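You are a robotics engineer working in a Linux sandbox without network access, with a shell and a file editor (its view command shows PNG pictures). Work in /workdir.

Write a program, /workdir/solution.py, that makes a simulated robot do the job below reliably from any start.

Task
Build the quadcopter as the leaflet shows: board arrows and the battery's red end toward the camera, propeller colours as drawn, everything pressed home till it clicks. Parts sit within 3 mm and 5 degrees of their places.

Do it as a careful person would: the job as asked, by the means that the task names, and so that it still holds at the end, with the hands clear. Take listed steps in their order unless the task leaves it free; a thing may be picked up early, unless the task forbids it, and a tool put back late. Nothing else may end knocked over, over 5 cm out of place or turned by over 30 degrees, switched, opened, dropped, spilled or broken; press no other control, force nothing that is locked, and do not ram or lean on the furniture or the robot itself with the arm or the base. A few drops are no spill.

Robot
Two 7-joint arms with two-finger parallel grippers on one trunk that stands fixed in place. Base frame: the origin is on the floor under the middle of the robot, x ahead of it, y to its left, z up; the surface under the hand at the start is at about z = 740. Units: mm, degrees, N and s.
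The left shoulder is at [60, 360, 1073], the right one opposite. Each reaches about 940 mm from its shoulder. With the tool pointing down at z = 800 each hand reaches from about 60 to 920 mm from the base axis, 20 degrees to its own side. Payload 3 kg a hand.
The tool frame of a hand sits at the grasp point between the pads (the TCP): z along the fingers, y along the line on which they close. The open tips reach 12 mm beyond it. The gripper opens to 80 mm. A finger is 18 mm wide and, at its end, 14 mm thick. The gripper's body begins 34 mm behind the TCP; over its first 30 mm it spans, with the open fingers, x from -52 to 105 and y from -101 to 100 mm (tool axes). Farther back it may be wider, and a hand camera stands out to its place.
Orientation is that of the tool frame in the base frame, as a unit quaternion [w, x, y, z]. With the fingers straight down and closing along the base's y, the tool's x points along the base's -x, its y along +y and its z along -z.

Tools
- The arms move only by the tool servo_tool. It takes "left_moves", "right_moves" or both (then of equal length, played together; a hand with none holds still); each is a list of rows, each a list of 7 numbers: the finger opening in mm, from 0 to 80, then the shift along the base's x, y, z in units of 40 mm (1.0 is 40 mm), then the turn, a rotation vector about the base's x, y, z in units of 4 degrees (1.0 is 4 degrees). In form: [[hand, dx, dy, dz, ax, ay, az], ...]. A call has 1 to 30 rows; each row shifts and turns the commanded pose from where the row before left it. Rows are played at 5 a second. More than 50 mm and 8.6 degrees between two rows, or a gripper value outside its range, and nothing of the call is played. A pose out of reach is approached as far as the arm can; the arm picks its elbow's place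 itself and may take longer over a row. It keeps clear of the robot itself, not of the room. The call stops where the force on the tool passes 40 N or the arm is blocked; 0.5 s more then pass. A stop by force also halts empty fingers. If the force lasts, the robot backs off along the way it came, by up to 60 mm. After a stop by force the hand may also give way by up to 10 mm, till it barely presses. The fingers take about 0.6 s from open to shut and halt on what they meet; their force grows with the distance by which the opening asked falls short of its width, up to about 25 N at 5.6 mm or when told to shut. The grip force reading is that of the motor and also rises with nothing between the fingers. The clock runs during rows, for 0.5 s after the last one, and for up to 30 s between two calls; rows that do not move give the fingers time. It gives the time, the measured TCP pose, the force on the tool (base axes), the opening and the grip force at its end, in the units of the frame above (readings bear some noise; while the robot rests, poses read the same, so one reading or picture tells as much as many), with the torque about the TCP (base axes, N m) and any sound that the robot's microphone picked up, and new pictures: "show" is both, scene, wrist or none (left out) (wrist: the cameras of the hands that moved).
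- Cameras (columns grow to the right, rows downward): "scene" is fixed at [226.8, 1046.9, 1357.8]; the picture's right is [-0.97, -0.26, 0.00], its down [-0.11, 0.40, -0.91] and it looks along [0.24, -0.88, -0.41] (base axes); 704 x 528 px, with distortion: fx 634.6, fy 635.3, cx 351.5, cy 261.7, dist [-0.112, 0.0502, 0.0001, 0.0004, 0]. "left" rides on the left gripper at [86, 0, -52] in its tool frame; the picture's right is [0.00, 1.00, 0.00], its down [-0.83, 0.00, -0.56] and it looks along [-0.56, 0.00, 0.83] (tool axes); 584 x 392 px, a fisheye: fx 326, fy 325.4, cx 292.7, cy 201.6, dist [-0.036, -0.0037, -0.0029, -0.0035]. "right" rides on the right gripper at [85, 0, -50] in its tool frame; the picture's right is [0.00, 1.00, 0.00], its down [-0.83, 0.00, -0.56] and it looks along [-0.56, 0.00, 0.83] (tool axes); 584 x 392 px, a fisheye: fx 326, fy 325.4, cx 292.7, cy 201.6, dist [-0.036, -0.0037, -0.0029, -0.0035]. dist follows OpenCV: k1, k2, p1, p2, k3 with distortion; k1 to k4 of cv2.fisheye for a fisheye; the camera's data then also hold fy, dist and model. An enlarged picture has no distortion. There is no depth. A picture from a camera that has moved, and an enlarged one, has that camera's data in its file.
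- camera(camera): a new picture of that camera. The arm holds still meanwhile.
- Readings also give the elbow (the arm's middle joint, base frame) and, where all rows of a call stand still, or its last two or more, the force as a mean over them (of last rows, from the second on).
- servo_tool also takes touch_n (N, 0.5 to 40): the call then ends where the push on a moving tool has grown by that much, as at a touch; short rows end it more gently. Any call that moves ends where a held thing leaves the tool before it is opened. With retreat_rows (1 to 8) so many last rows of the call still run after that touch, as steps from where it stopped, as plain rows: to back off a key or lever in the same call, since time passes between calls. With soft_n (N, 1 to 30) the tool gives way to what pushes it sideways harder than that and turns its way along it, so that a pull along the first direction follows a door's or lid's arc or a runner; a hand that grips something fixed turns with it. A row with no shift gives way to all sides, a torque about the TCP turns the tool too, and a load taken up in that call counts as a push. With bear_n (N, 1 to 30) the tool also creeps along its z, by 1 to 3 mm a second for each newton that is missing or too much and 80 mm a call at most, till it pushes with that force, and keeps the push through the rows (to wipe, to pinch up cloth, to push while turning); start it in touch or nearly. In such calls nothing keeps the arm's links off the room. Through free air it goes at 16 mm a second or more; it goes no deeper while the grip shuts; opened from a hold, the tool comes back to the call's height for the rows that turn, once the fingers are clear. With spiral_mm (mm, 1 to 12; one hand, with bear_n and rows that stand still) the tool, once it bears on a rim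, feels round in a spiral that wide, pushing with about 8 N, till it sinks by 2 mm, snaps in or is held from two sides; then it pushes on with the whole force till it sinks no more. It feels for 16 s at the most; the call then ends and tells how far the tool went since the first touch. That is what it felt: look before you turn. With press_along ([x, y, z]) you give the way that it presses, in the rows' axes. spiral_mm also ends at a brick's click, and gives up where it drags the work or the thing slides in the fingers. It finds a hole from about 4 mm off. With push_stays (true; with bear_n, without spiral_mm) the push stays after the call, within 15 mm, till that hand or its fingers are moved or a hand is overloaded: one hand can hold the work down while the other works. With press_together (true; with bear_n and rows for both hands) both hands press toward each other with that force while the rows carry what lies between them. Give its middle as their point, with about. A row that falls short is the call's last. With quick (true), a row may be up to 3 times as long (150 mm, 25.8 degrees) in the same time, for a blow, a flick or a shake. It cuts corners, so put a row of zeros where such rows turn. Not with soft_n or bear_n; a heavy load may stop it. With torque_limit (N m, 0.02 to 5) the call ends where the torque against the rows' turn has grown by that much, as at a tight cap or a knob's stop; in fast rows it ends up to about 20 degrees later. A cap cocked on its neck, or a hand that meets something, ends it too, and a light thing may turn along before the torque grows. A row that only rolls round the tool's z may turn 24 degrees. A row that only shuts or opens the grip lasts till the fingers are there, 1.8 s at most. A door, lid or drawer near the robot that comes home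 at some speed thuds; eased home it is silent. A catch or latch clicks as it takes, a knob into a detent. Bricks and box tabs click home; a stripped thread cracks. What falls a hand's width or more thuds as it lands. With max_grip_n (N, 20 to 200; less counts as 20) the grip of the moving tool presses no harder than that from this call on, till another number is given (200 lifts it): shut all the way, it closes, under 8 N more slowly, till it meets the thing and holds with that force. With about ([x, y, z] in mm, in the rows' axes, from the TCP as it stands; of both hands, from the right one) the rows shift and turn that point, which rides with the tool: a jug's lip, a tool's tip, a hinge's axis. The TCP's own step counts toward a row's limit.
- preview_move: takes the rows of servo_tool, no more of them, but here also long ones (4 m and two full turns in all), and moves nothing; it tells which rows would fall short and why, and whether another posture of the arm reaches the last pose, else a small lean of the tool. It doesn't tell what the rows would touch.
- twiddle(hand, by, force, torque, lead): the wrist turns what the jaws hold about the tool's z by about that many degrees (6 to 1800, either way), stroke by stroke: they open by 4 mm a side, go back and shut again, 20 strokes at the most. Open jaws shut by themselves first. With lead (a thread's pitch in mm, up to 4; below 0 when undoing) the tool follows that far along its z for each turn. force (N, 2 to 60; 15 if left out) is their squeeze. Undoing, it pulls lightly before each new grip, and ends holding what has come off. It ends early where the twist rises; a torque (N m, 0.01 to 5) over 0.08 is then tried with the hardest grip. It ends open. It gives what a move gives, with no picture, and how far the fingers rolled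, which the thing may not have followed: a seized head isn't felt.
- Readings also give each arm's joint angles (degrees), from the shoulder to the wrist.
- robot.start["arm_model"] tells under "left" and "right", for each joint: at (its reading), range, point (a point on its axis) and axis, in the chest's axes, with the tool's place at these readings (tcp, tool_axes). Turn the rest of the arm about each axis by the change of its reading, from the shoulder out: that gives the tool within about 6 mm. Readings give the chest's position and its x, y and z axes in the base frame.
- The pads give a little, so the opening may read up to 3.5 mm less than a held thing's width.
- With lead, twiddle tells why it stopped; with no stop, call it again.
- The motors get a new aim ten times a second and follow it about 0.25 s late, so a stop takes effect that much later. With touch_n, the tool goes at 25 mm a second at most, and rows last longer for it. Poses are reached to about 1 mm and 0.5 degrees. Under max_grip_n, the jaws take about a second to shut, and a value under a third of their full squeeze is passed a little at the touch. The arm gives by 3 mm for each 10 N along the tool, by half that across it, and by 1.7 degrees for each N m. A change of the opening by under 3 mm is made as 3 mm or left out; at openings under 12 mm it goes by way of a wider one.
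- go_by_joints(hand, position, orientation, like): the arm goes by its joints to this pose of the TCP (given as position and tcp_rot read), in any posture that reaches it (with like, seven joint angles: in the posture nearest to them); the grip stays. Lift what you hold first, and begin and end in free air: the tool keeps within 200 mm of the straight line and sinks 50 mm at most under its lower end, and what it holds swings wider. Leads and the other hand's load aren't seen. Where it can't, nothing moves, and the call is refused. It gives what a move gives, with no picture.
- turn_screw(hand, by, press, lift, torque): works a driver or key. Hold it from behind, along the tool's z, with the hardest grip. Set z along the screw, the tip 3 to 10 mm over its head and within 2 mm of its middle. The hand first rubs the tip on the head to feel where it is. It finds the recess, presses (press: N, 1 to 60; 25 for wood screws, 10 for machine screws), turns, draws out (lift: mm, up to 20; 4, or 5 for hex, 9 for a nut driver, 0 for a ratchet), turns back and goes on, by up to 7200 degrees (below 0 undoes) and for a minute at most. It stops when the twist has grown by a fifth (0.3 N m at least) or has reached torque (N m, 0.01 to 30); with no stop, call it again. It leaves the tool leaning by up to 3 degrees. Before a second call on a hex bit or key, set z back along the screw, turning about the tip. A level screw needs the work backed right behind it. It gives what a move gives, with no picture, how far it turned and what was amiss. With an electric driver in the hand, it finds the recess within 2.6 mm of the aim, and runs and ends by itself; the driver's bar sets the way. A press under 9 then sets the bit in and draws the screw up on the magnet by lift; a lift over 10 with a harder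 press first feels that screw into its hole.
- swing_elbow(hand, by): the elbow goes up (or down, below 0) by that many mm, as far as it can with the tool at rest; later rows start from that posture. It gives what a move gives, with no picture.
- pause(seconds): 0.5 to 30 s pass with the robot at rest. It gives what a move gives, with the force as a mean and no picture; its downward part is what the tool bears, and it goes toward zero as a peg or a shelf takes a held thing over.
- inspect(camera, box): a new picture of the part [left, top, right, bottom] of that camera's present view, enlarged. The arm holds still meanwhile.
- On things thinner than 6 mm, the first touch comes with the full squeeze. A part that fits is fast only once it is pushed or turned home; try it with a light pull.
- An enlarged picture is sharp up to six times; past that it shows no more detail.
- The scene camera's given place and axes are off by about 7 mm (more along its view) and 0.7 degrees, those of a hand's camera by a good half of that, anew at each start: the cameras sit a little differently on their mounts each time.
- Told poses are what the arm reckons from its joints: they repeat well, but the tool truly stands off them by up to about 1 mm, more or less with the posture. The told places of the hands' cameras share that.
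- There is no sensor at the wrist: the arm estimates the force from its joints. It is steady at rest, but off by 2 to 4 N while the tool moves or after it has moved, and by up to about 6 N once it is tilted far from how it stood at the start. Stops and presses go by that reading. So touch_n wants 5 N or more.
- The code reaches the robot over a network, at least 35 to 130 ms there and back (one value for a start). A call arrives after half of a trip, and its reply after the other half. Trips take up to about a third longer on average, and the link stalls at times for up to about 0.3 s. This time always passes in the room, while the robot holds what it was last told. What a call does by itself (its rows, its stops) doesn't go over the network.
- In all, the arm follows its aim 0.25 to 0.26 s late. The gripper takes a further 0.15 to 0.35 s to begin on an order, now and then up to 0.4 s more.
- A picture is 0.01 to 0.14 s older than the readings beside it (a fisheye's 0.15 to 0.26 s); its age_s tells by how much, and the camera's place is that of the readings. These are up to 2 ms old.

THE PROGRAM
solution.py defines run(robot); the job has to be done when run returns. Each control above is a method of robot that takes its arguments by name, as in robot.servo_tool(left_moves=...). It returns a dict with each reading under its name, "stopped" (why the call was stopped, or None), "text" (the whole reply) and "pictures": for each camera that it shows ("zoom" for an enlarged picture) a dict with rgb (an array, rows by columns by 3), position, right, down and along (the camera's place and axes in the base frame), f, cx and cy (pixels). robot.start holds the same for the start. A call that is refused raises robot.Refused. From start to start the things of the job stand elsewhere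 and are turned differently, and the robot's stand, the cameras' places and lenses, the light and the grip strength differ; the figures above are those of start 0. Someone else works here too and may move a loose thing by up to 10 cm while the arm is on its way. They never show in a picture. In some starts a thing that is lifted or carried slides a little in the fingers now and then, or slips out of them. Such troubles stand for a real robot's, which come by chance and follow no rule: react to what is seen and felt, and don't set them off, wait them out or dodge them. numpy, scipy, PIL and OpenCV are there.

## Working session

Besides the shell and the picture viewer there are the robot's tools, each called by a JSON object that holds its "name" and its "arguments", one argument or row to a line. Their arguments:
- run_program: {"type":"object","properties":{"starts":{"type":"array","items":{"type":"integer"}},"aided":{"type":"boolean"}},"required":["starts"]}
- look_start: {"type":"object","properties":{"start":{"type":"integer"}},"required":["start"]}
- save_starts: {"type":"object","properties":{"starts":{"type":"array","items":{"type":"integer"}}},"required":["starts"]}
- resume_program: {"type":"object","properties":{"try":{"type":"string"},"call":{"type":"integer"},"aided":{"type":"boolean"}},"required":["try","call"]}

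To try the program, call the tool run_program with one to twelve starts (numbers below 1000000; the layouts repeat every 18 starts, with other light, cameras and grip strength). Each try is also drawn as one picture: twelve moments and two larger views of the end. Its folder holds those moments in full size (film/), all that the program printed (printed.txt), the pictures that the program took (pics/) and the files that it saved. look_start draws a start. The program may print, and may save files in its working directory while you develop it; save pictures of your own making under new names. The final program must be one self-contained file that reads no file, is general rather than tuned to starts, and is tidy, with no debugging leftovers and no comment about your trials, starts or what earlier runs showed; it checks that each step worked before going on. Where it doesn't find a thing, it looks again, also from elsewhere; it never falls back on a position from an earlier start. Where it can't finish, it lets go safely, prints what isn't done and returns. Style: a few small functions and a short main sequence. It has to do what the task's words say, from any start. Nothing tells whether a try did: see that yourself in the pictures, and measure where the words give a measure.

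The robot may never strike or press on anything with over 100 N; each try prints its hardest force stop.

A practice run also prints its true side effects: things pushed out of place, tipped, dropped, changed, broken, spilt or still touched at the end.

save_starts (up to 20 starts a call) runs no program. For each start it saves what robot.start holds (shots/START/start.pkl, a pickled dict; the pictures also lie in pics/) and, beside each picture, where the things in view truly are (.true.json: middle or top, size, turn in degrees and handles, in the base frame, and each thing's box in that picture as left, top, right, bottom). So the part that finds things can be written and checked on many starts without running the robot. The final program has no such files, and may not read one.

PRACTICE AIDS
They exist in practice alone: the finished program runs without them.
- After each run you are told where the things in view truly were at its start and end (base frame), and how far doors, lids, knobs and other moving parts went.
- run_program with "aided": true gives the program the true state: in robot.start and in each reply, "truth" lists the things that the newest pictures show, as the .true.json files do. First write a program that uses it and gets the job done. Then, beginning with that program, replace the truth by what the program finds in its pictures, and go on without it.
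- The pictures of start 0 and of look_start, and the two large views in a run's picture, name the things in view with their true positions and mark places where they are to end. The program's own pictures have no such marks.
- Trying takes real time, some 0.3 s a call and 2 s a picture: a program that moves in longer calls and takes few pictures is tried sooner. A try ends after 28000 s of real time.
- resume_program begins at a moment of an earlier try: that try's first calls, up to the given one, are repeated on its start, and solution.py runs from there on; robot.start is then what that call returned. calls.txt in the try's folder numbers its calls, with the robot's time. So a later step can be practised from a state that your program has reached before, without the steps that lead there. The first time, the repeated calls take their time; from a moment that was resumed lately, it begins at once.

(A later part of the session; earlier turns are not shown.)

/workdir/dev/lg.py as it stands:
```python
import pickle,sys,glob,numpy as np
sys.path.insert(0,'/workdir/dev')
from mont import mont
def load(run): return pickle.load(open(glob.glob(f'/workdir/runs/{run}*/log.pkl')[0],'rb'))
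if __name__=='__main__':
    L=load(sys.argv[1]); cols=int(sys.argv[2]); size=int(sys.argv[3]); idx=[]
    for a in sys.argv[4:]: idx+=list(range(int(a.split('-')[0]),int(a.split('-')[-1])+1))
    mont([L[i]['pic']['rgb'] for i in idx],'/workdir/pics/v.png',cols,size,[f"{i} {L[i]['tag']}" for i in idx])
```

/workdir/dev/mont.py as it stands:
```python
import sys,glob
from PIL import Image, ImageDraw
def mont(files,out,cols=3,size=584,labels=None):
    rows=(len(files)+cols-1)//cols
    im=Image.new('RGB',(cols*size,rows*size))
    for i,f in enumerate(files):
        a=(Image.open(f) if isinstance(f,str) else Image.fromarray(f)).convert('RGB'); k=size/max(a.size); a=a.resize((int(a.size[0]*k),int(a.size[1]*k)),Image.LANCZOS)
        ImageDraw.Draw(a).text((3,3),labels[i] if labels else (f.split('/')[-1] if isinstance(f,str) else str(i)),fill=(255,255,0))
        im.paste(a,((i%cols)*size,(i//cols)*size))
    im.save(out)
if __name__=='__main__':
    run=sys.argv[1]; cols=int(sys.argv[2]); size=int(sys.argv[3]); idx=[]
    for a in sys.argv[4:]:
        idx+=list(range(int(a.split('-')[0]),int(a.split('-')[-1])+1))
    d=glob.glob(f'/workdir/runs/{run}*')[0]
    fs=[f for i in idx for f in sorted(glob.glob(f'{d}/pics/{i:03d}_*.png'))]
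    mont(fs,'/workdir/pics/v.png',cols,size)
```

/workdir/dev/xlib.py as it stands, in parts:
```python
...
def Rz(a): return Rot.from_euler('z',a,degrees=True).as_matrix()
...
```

View /workdir/pics/v1.png

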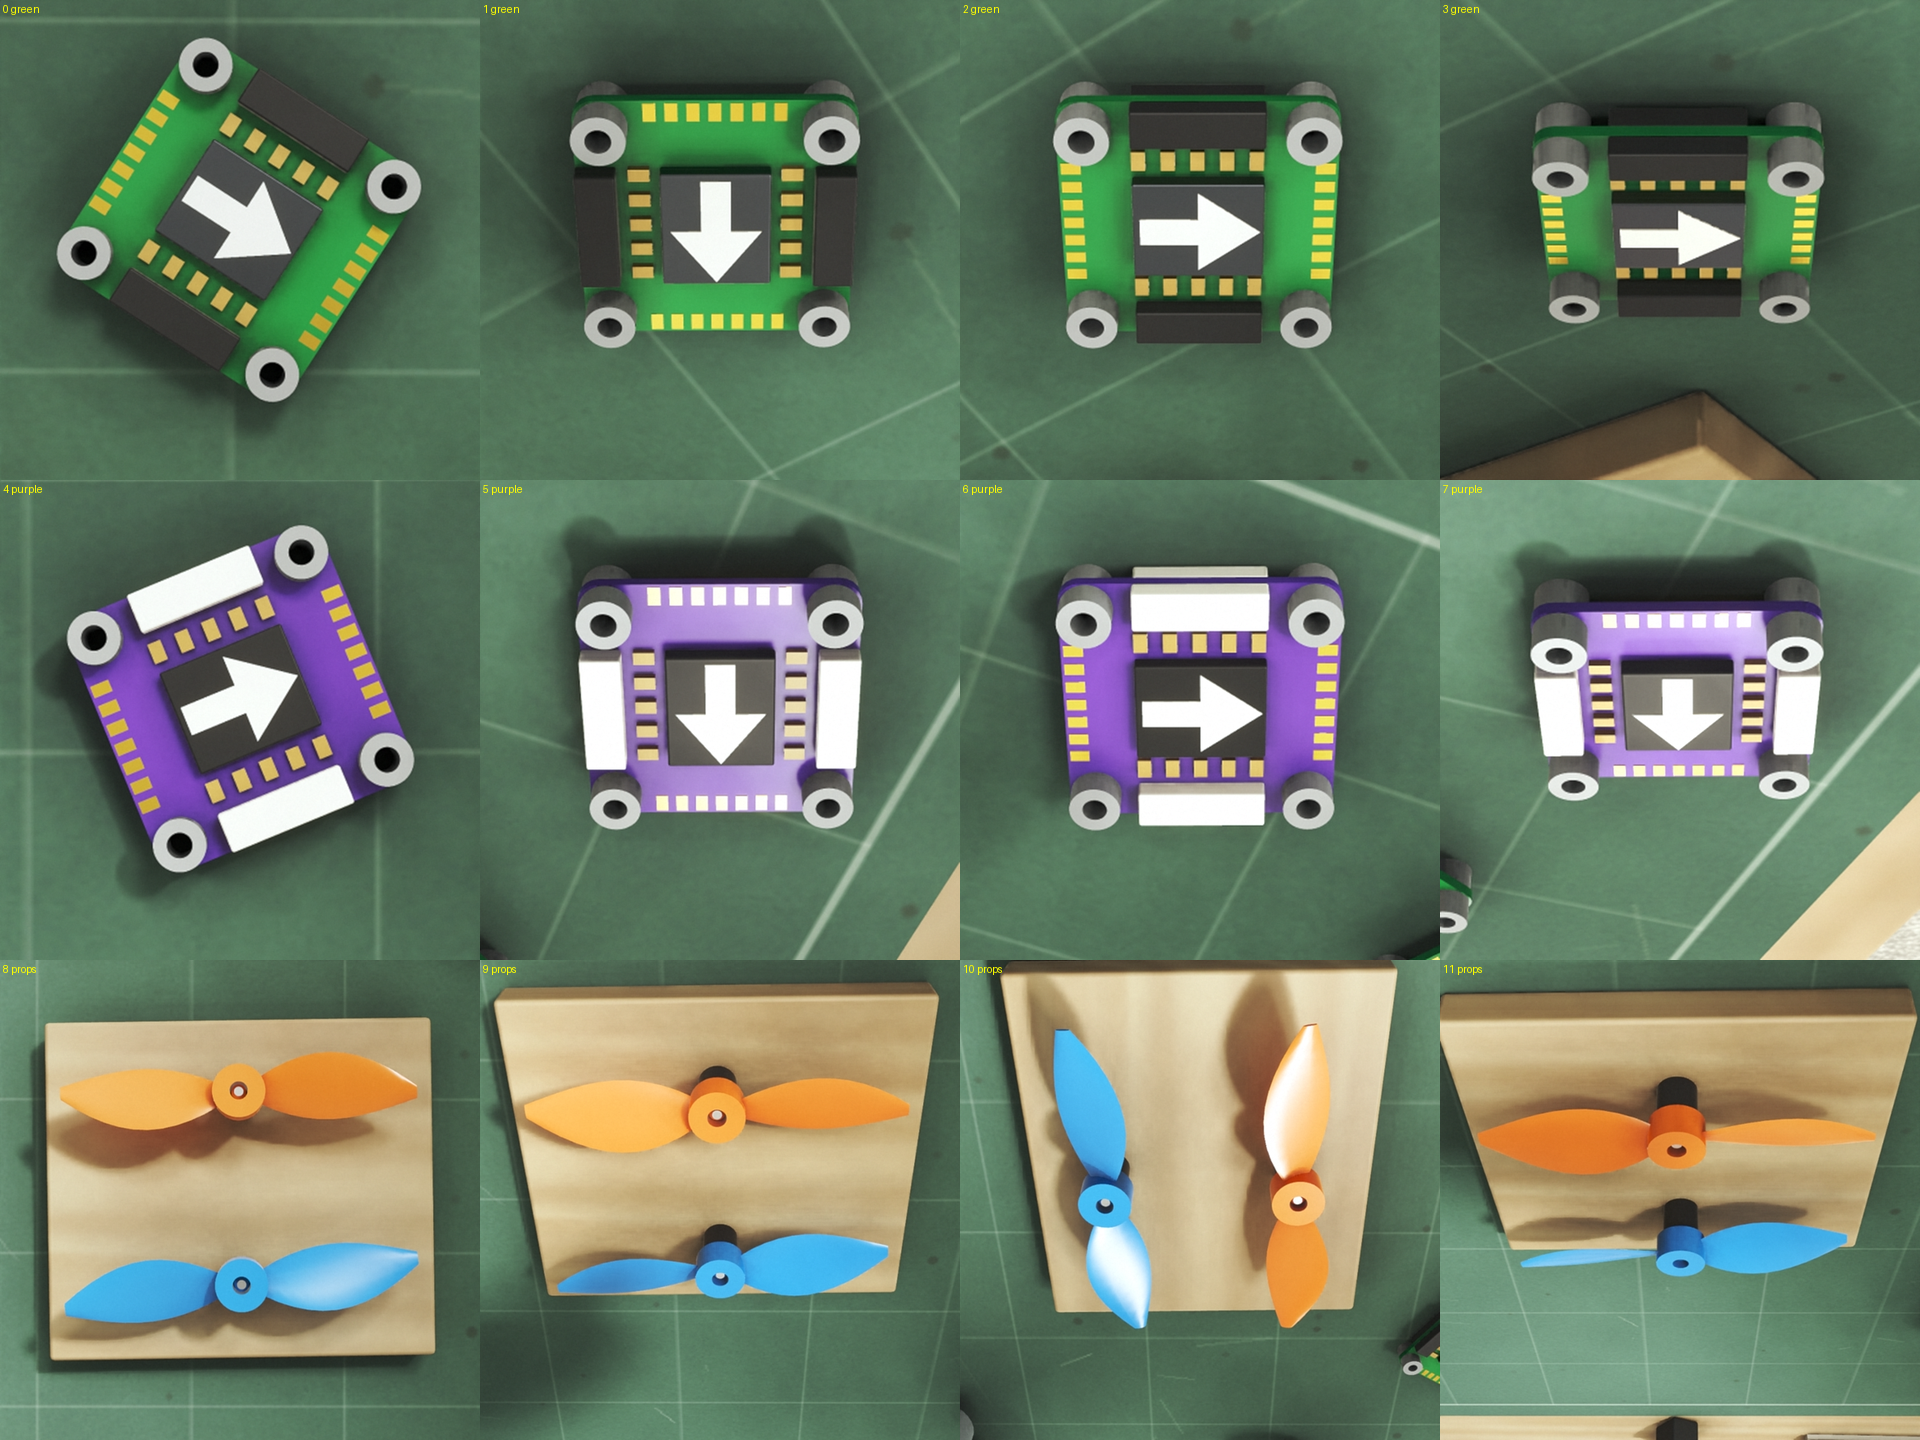

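View /workdir/pics/v2.png

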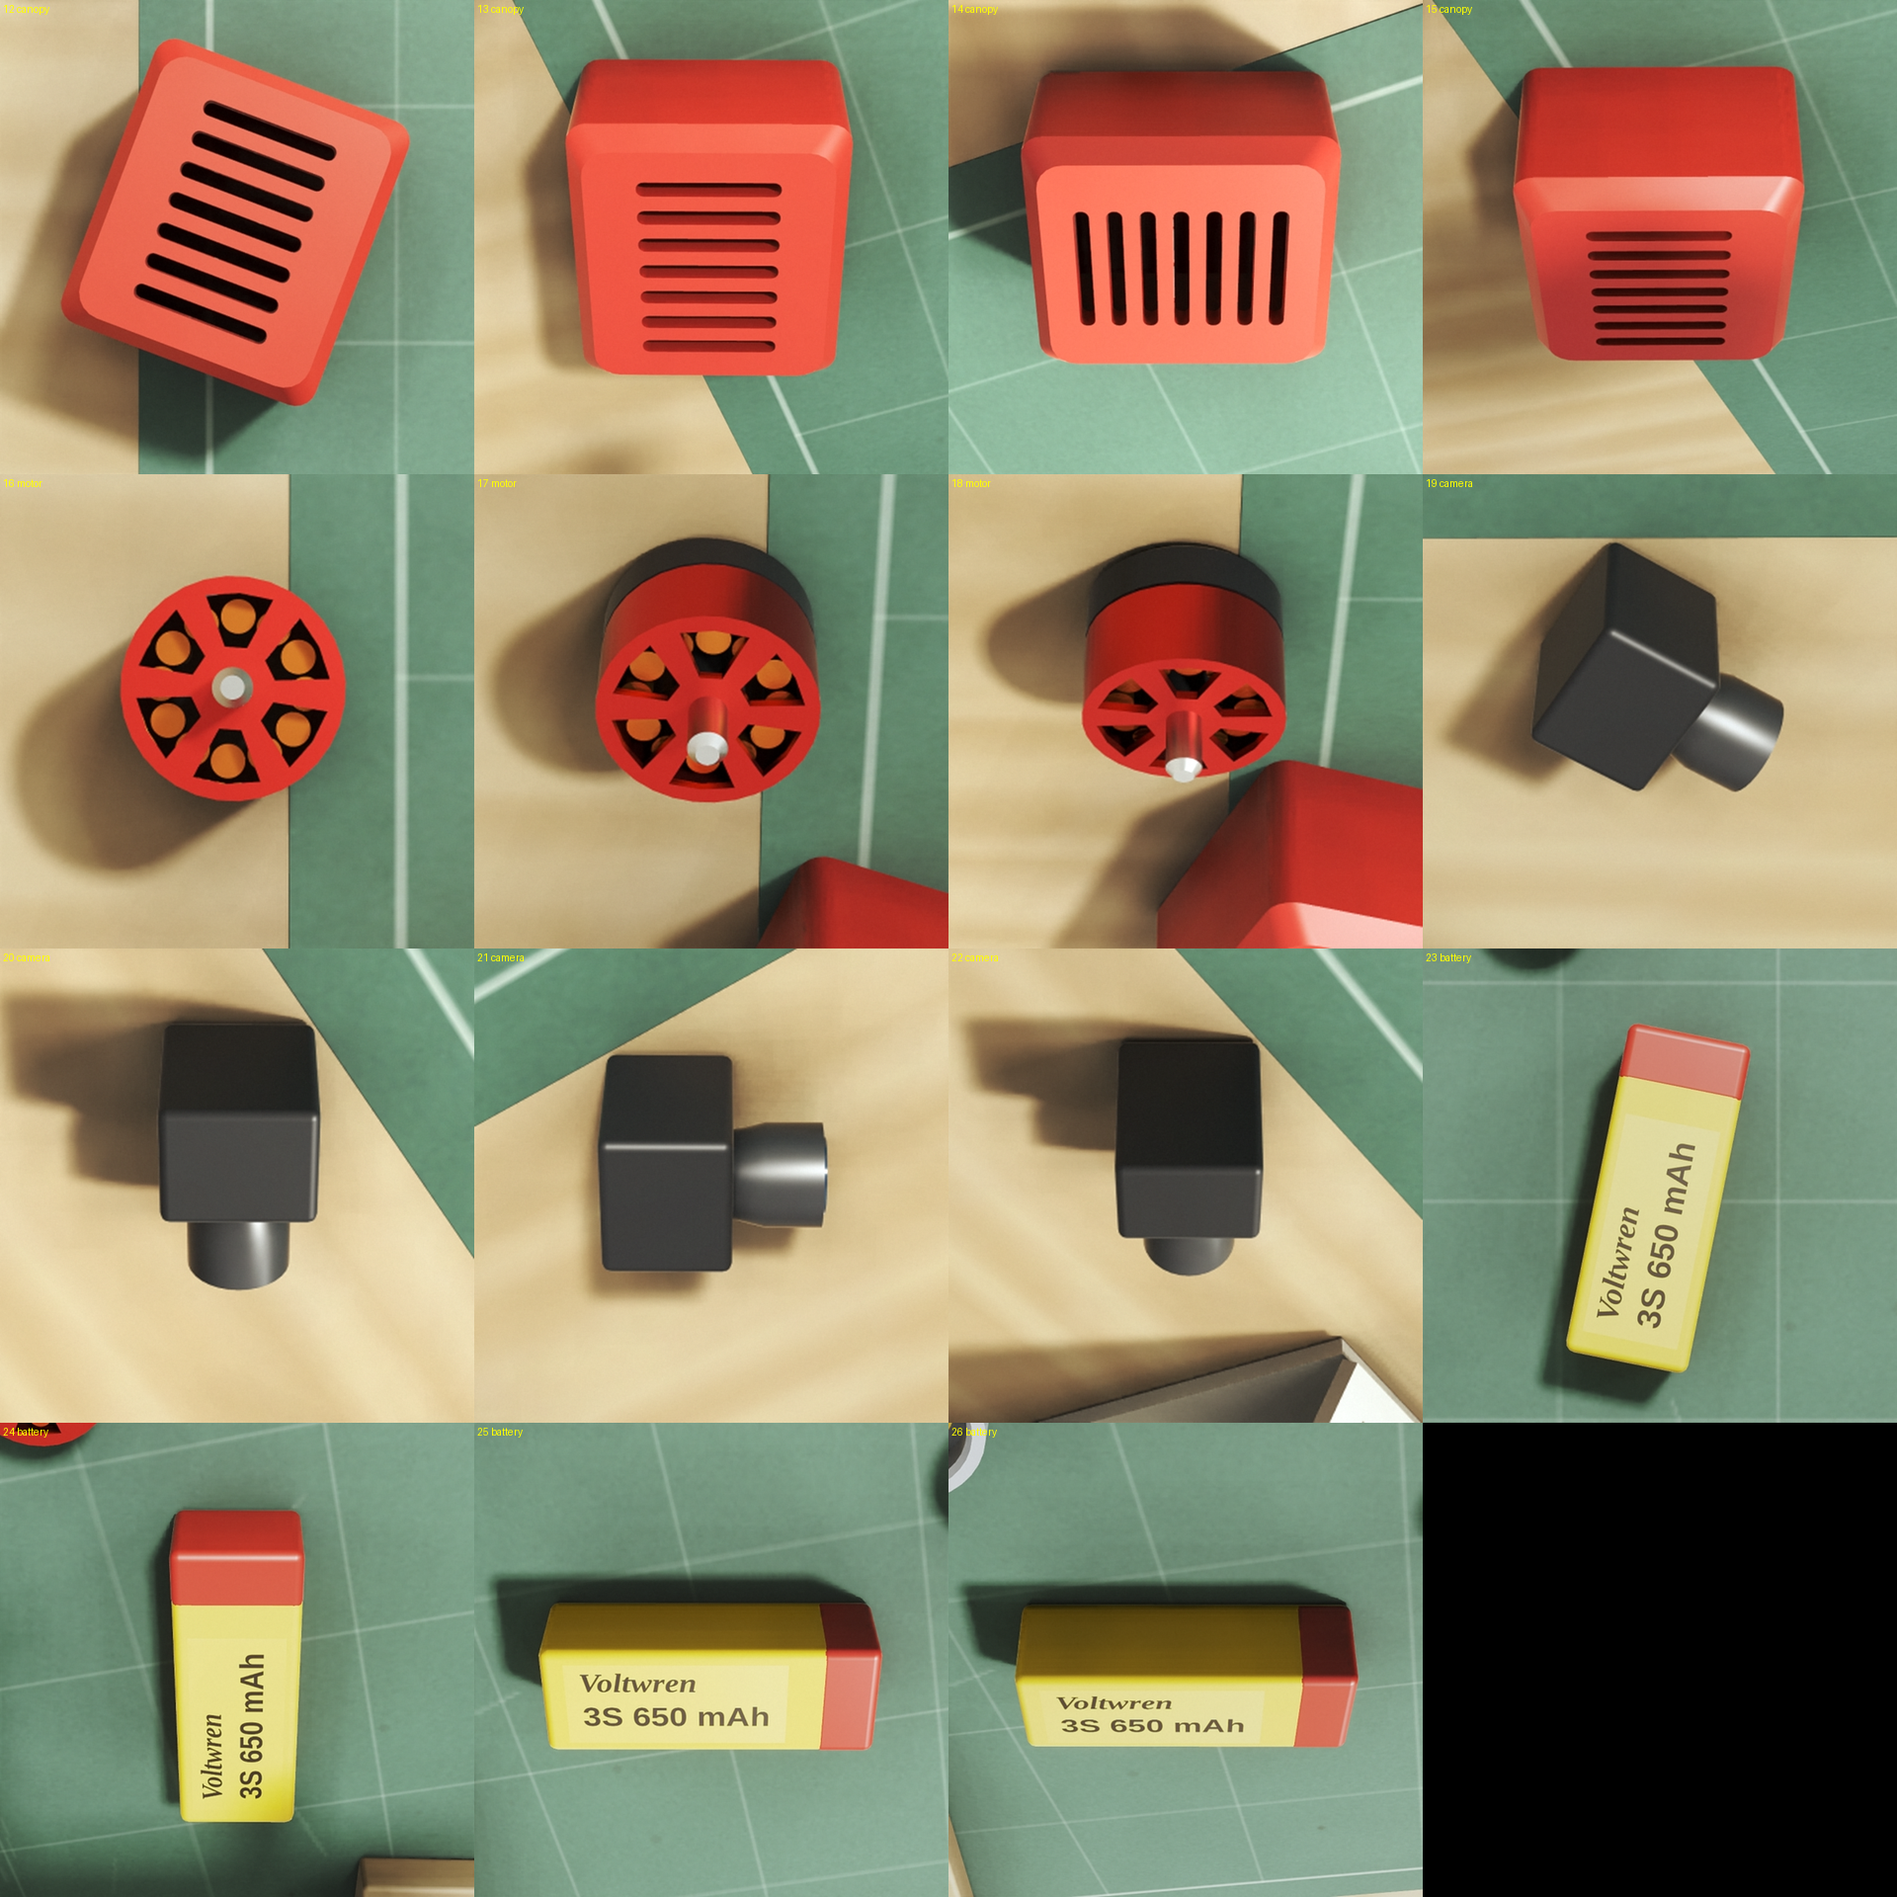

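View /workdir/pics/v.png

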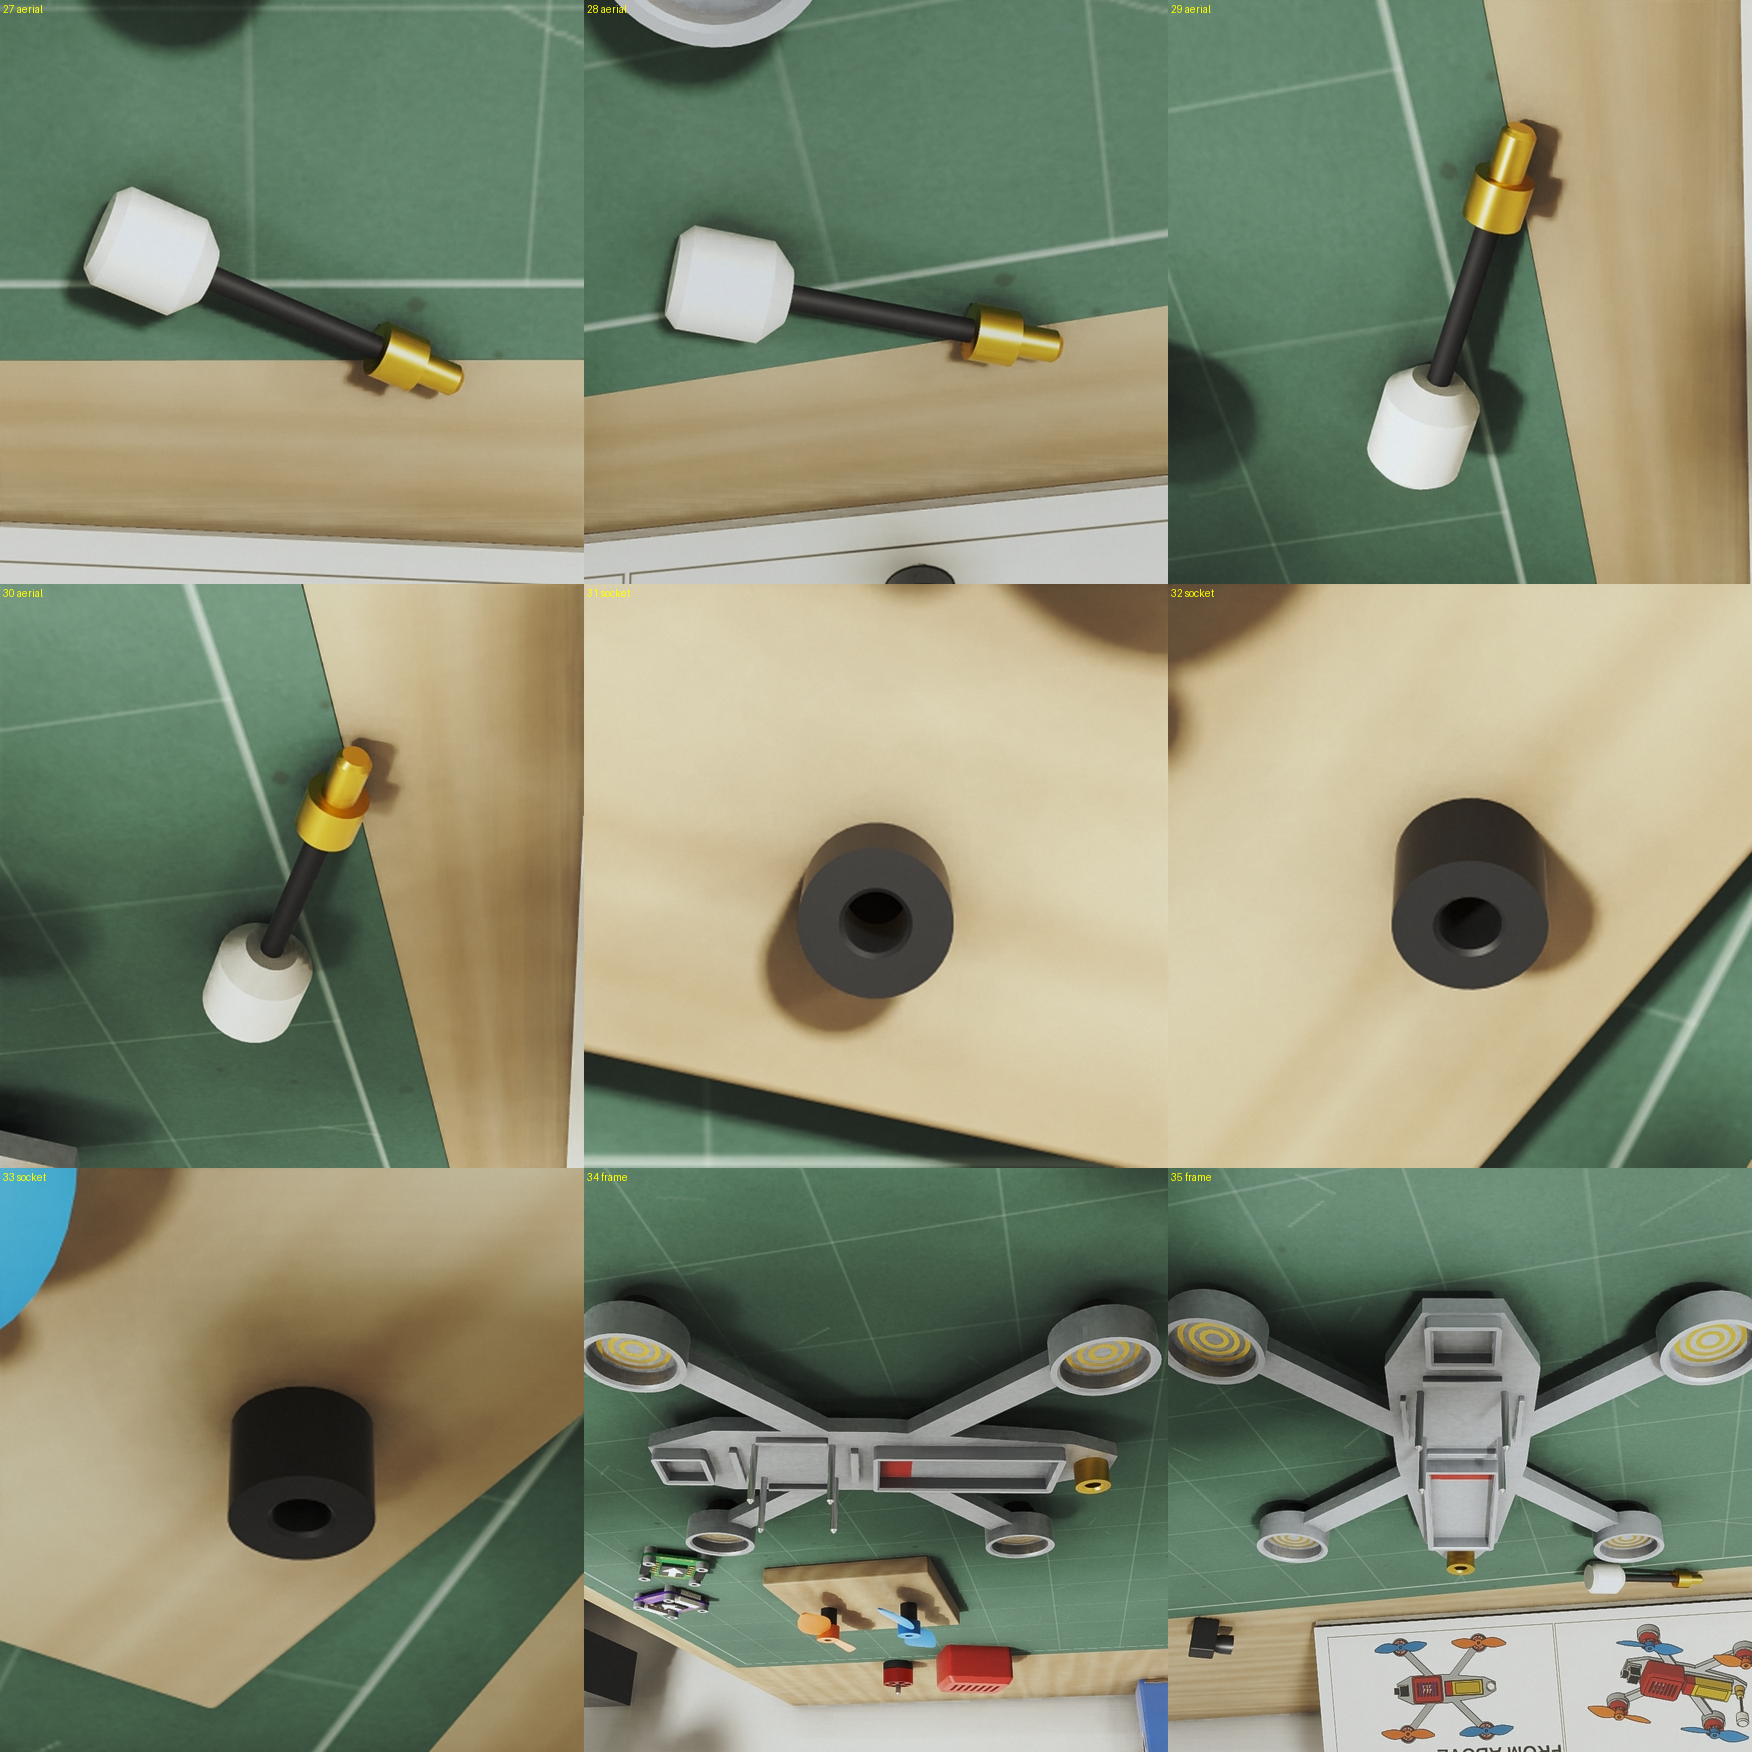

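```bash
cd /workdir/dev; cat > ortho.py <<'E'
import numpy as np, cv2, sys
from lg import load
from xlib import Rz
def proj(pic,P):
    M=np.c_[pic['right'],pic['down'],pic['along']]; q=(P-pic['position'])@M
    return np.stack([pic['cx']+pic['f']*q[...,0]/q[...,2],pic['cy']+pic['f']*q[...,1]/q[...,2]],-1)
def back(pic,uv,z):
    M=np.c_[pic['right'],pic['down'],pic['along']]; d=M@[(uv[0]-pic['cx'])/pic['f'],(uv[1]-pic['cy'])/pic['f'],1]
    return pic['position']+d*(z-pic['position'][2])/d[2]
def tri(obs):
    A=np.zeros((3,3));b=np.zeros(3)
    for pic,uv in obs:
        d=back(pic,uv,0)-pic['position']; d/=np.linalg.norm(d); N=np.eye(3)-np.outer(d,d); A+=N; b+=N@pic['position']
    return np.linalg.solve(A,b)
def ortho(pic,c,yaw,z,hx,hy,k,grid=10):
    X,Y=np.meshgrid(np.arange(-hx*k,hx*k+1)/k,-np.arange(-hy*k,hy*k+1)/k)
    P=np.stack([X,Y,0*X],-1)@Rz(yaw).T+[c[0],c[1],z]
    uv=proj(pic,P).astype(np.float32); im=cv2.remap(pic['rgb'],uv[...,0],uv[...,1],cv2.INTER_CUBIC)
    for g in range(-(hx//grid)*grid,hx+1,grid):
        for h in range(-(hy//grid)*grid,hy+1,grid): cv2.drawMarker(im,(int((g+hx)*k),int((hy-h)*k)),(0,255,255),cv2.MARKER_CROSS,5)
        cv2.putText(im,str(g),(int((g+hx)*k)-8,12),0,0.35,(255,255,0))
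    for h in range(-(hy//grid)*grid,hy+1,grid): cv2.putText(im,str(h),(2,int((hy-h)*k)+4),0,0.35,(255,255,0))
    return im
if __name__=='__main__':
    L=load('003'); p=L[0]['pic']
    rim0=[(167,103),(494,180),(96,399),(423,478)]
    rim3=[(716-584,96),(1104-584,189),(697-584,373),(984-584,424)]
    for a,b in zip(rim0,rim3): print(tri([(p,a),(L[3]['pic'],b)]))
    P=np.array([back(p,a,760) for a in rim0]); c=P.mean(0); d=P[0]+P[1]-P[2]-P[3]; yaw=np.degrees(np.arctan2(d[1],d[0])); print(c,yaw,(P-c)@Rz(yaw))
    im=ortho(p,c,yaw,758,110,102,7)
    cv2.imwrite('../pics/v.png',im[...,::-1])
E
python3 ortho.py
```

```text
[517.41  52.83 758.93]
[555.57 215.22 758.84]
[664.23  17.85 759.12]
[702.76 180.13 760.23]
[610.15 117.24 760.  ] 166.63661076726743 [[ 75.09  82.82   0.  ]
 [ 75.62 -82.82   0.  ]
 [-75.17  83.1    0.  ]
 [-75.54 -83.1    0.  ]]
```

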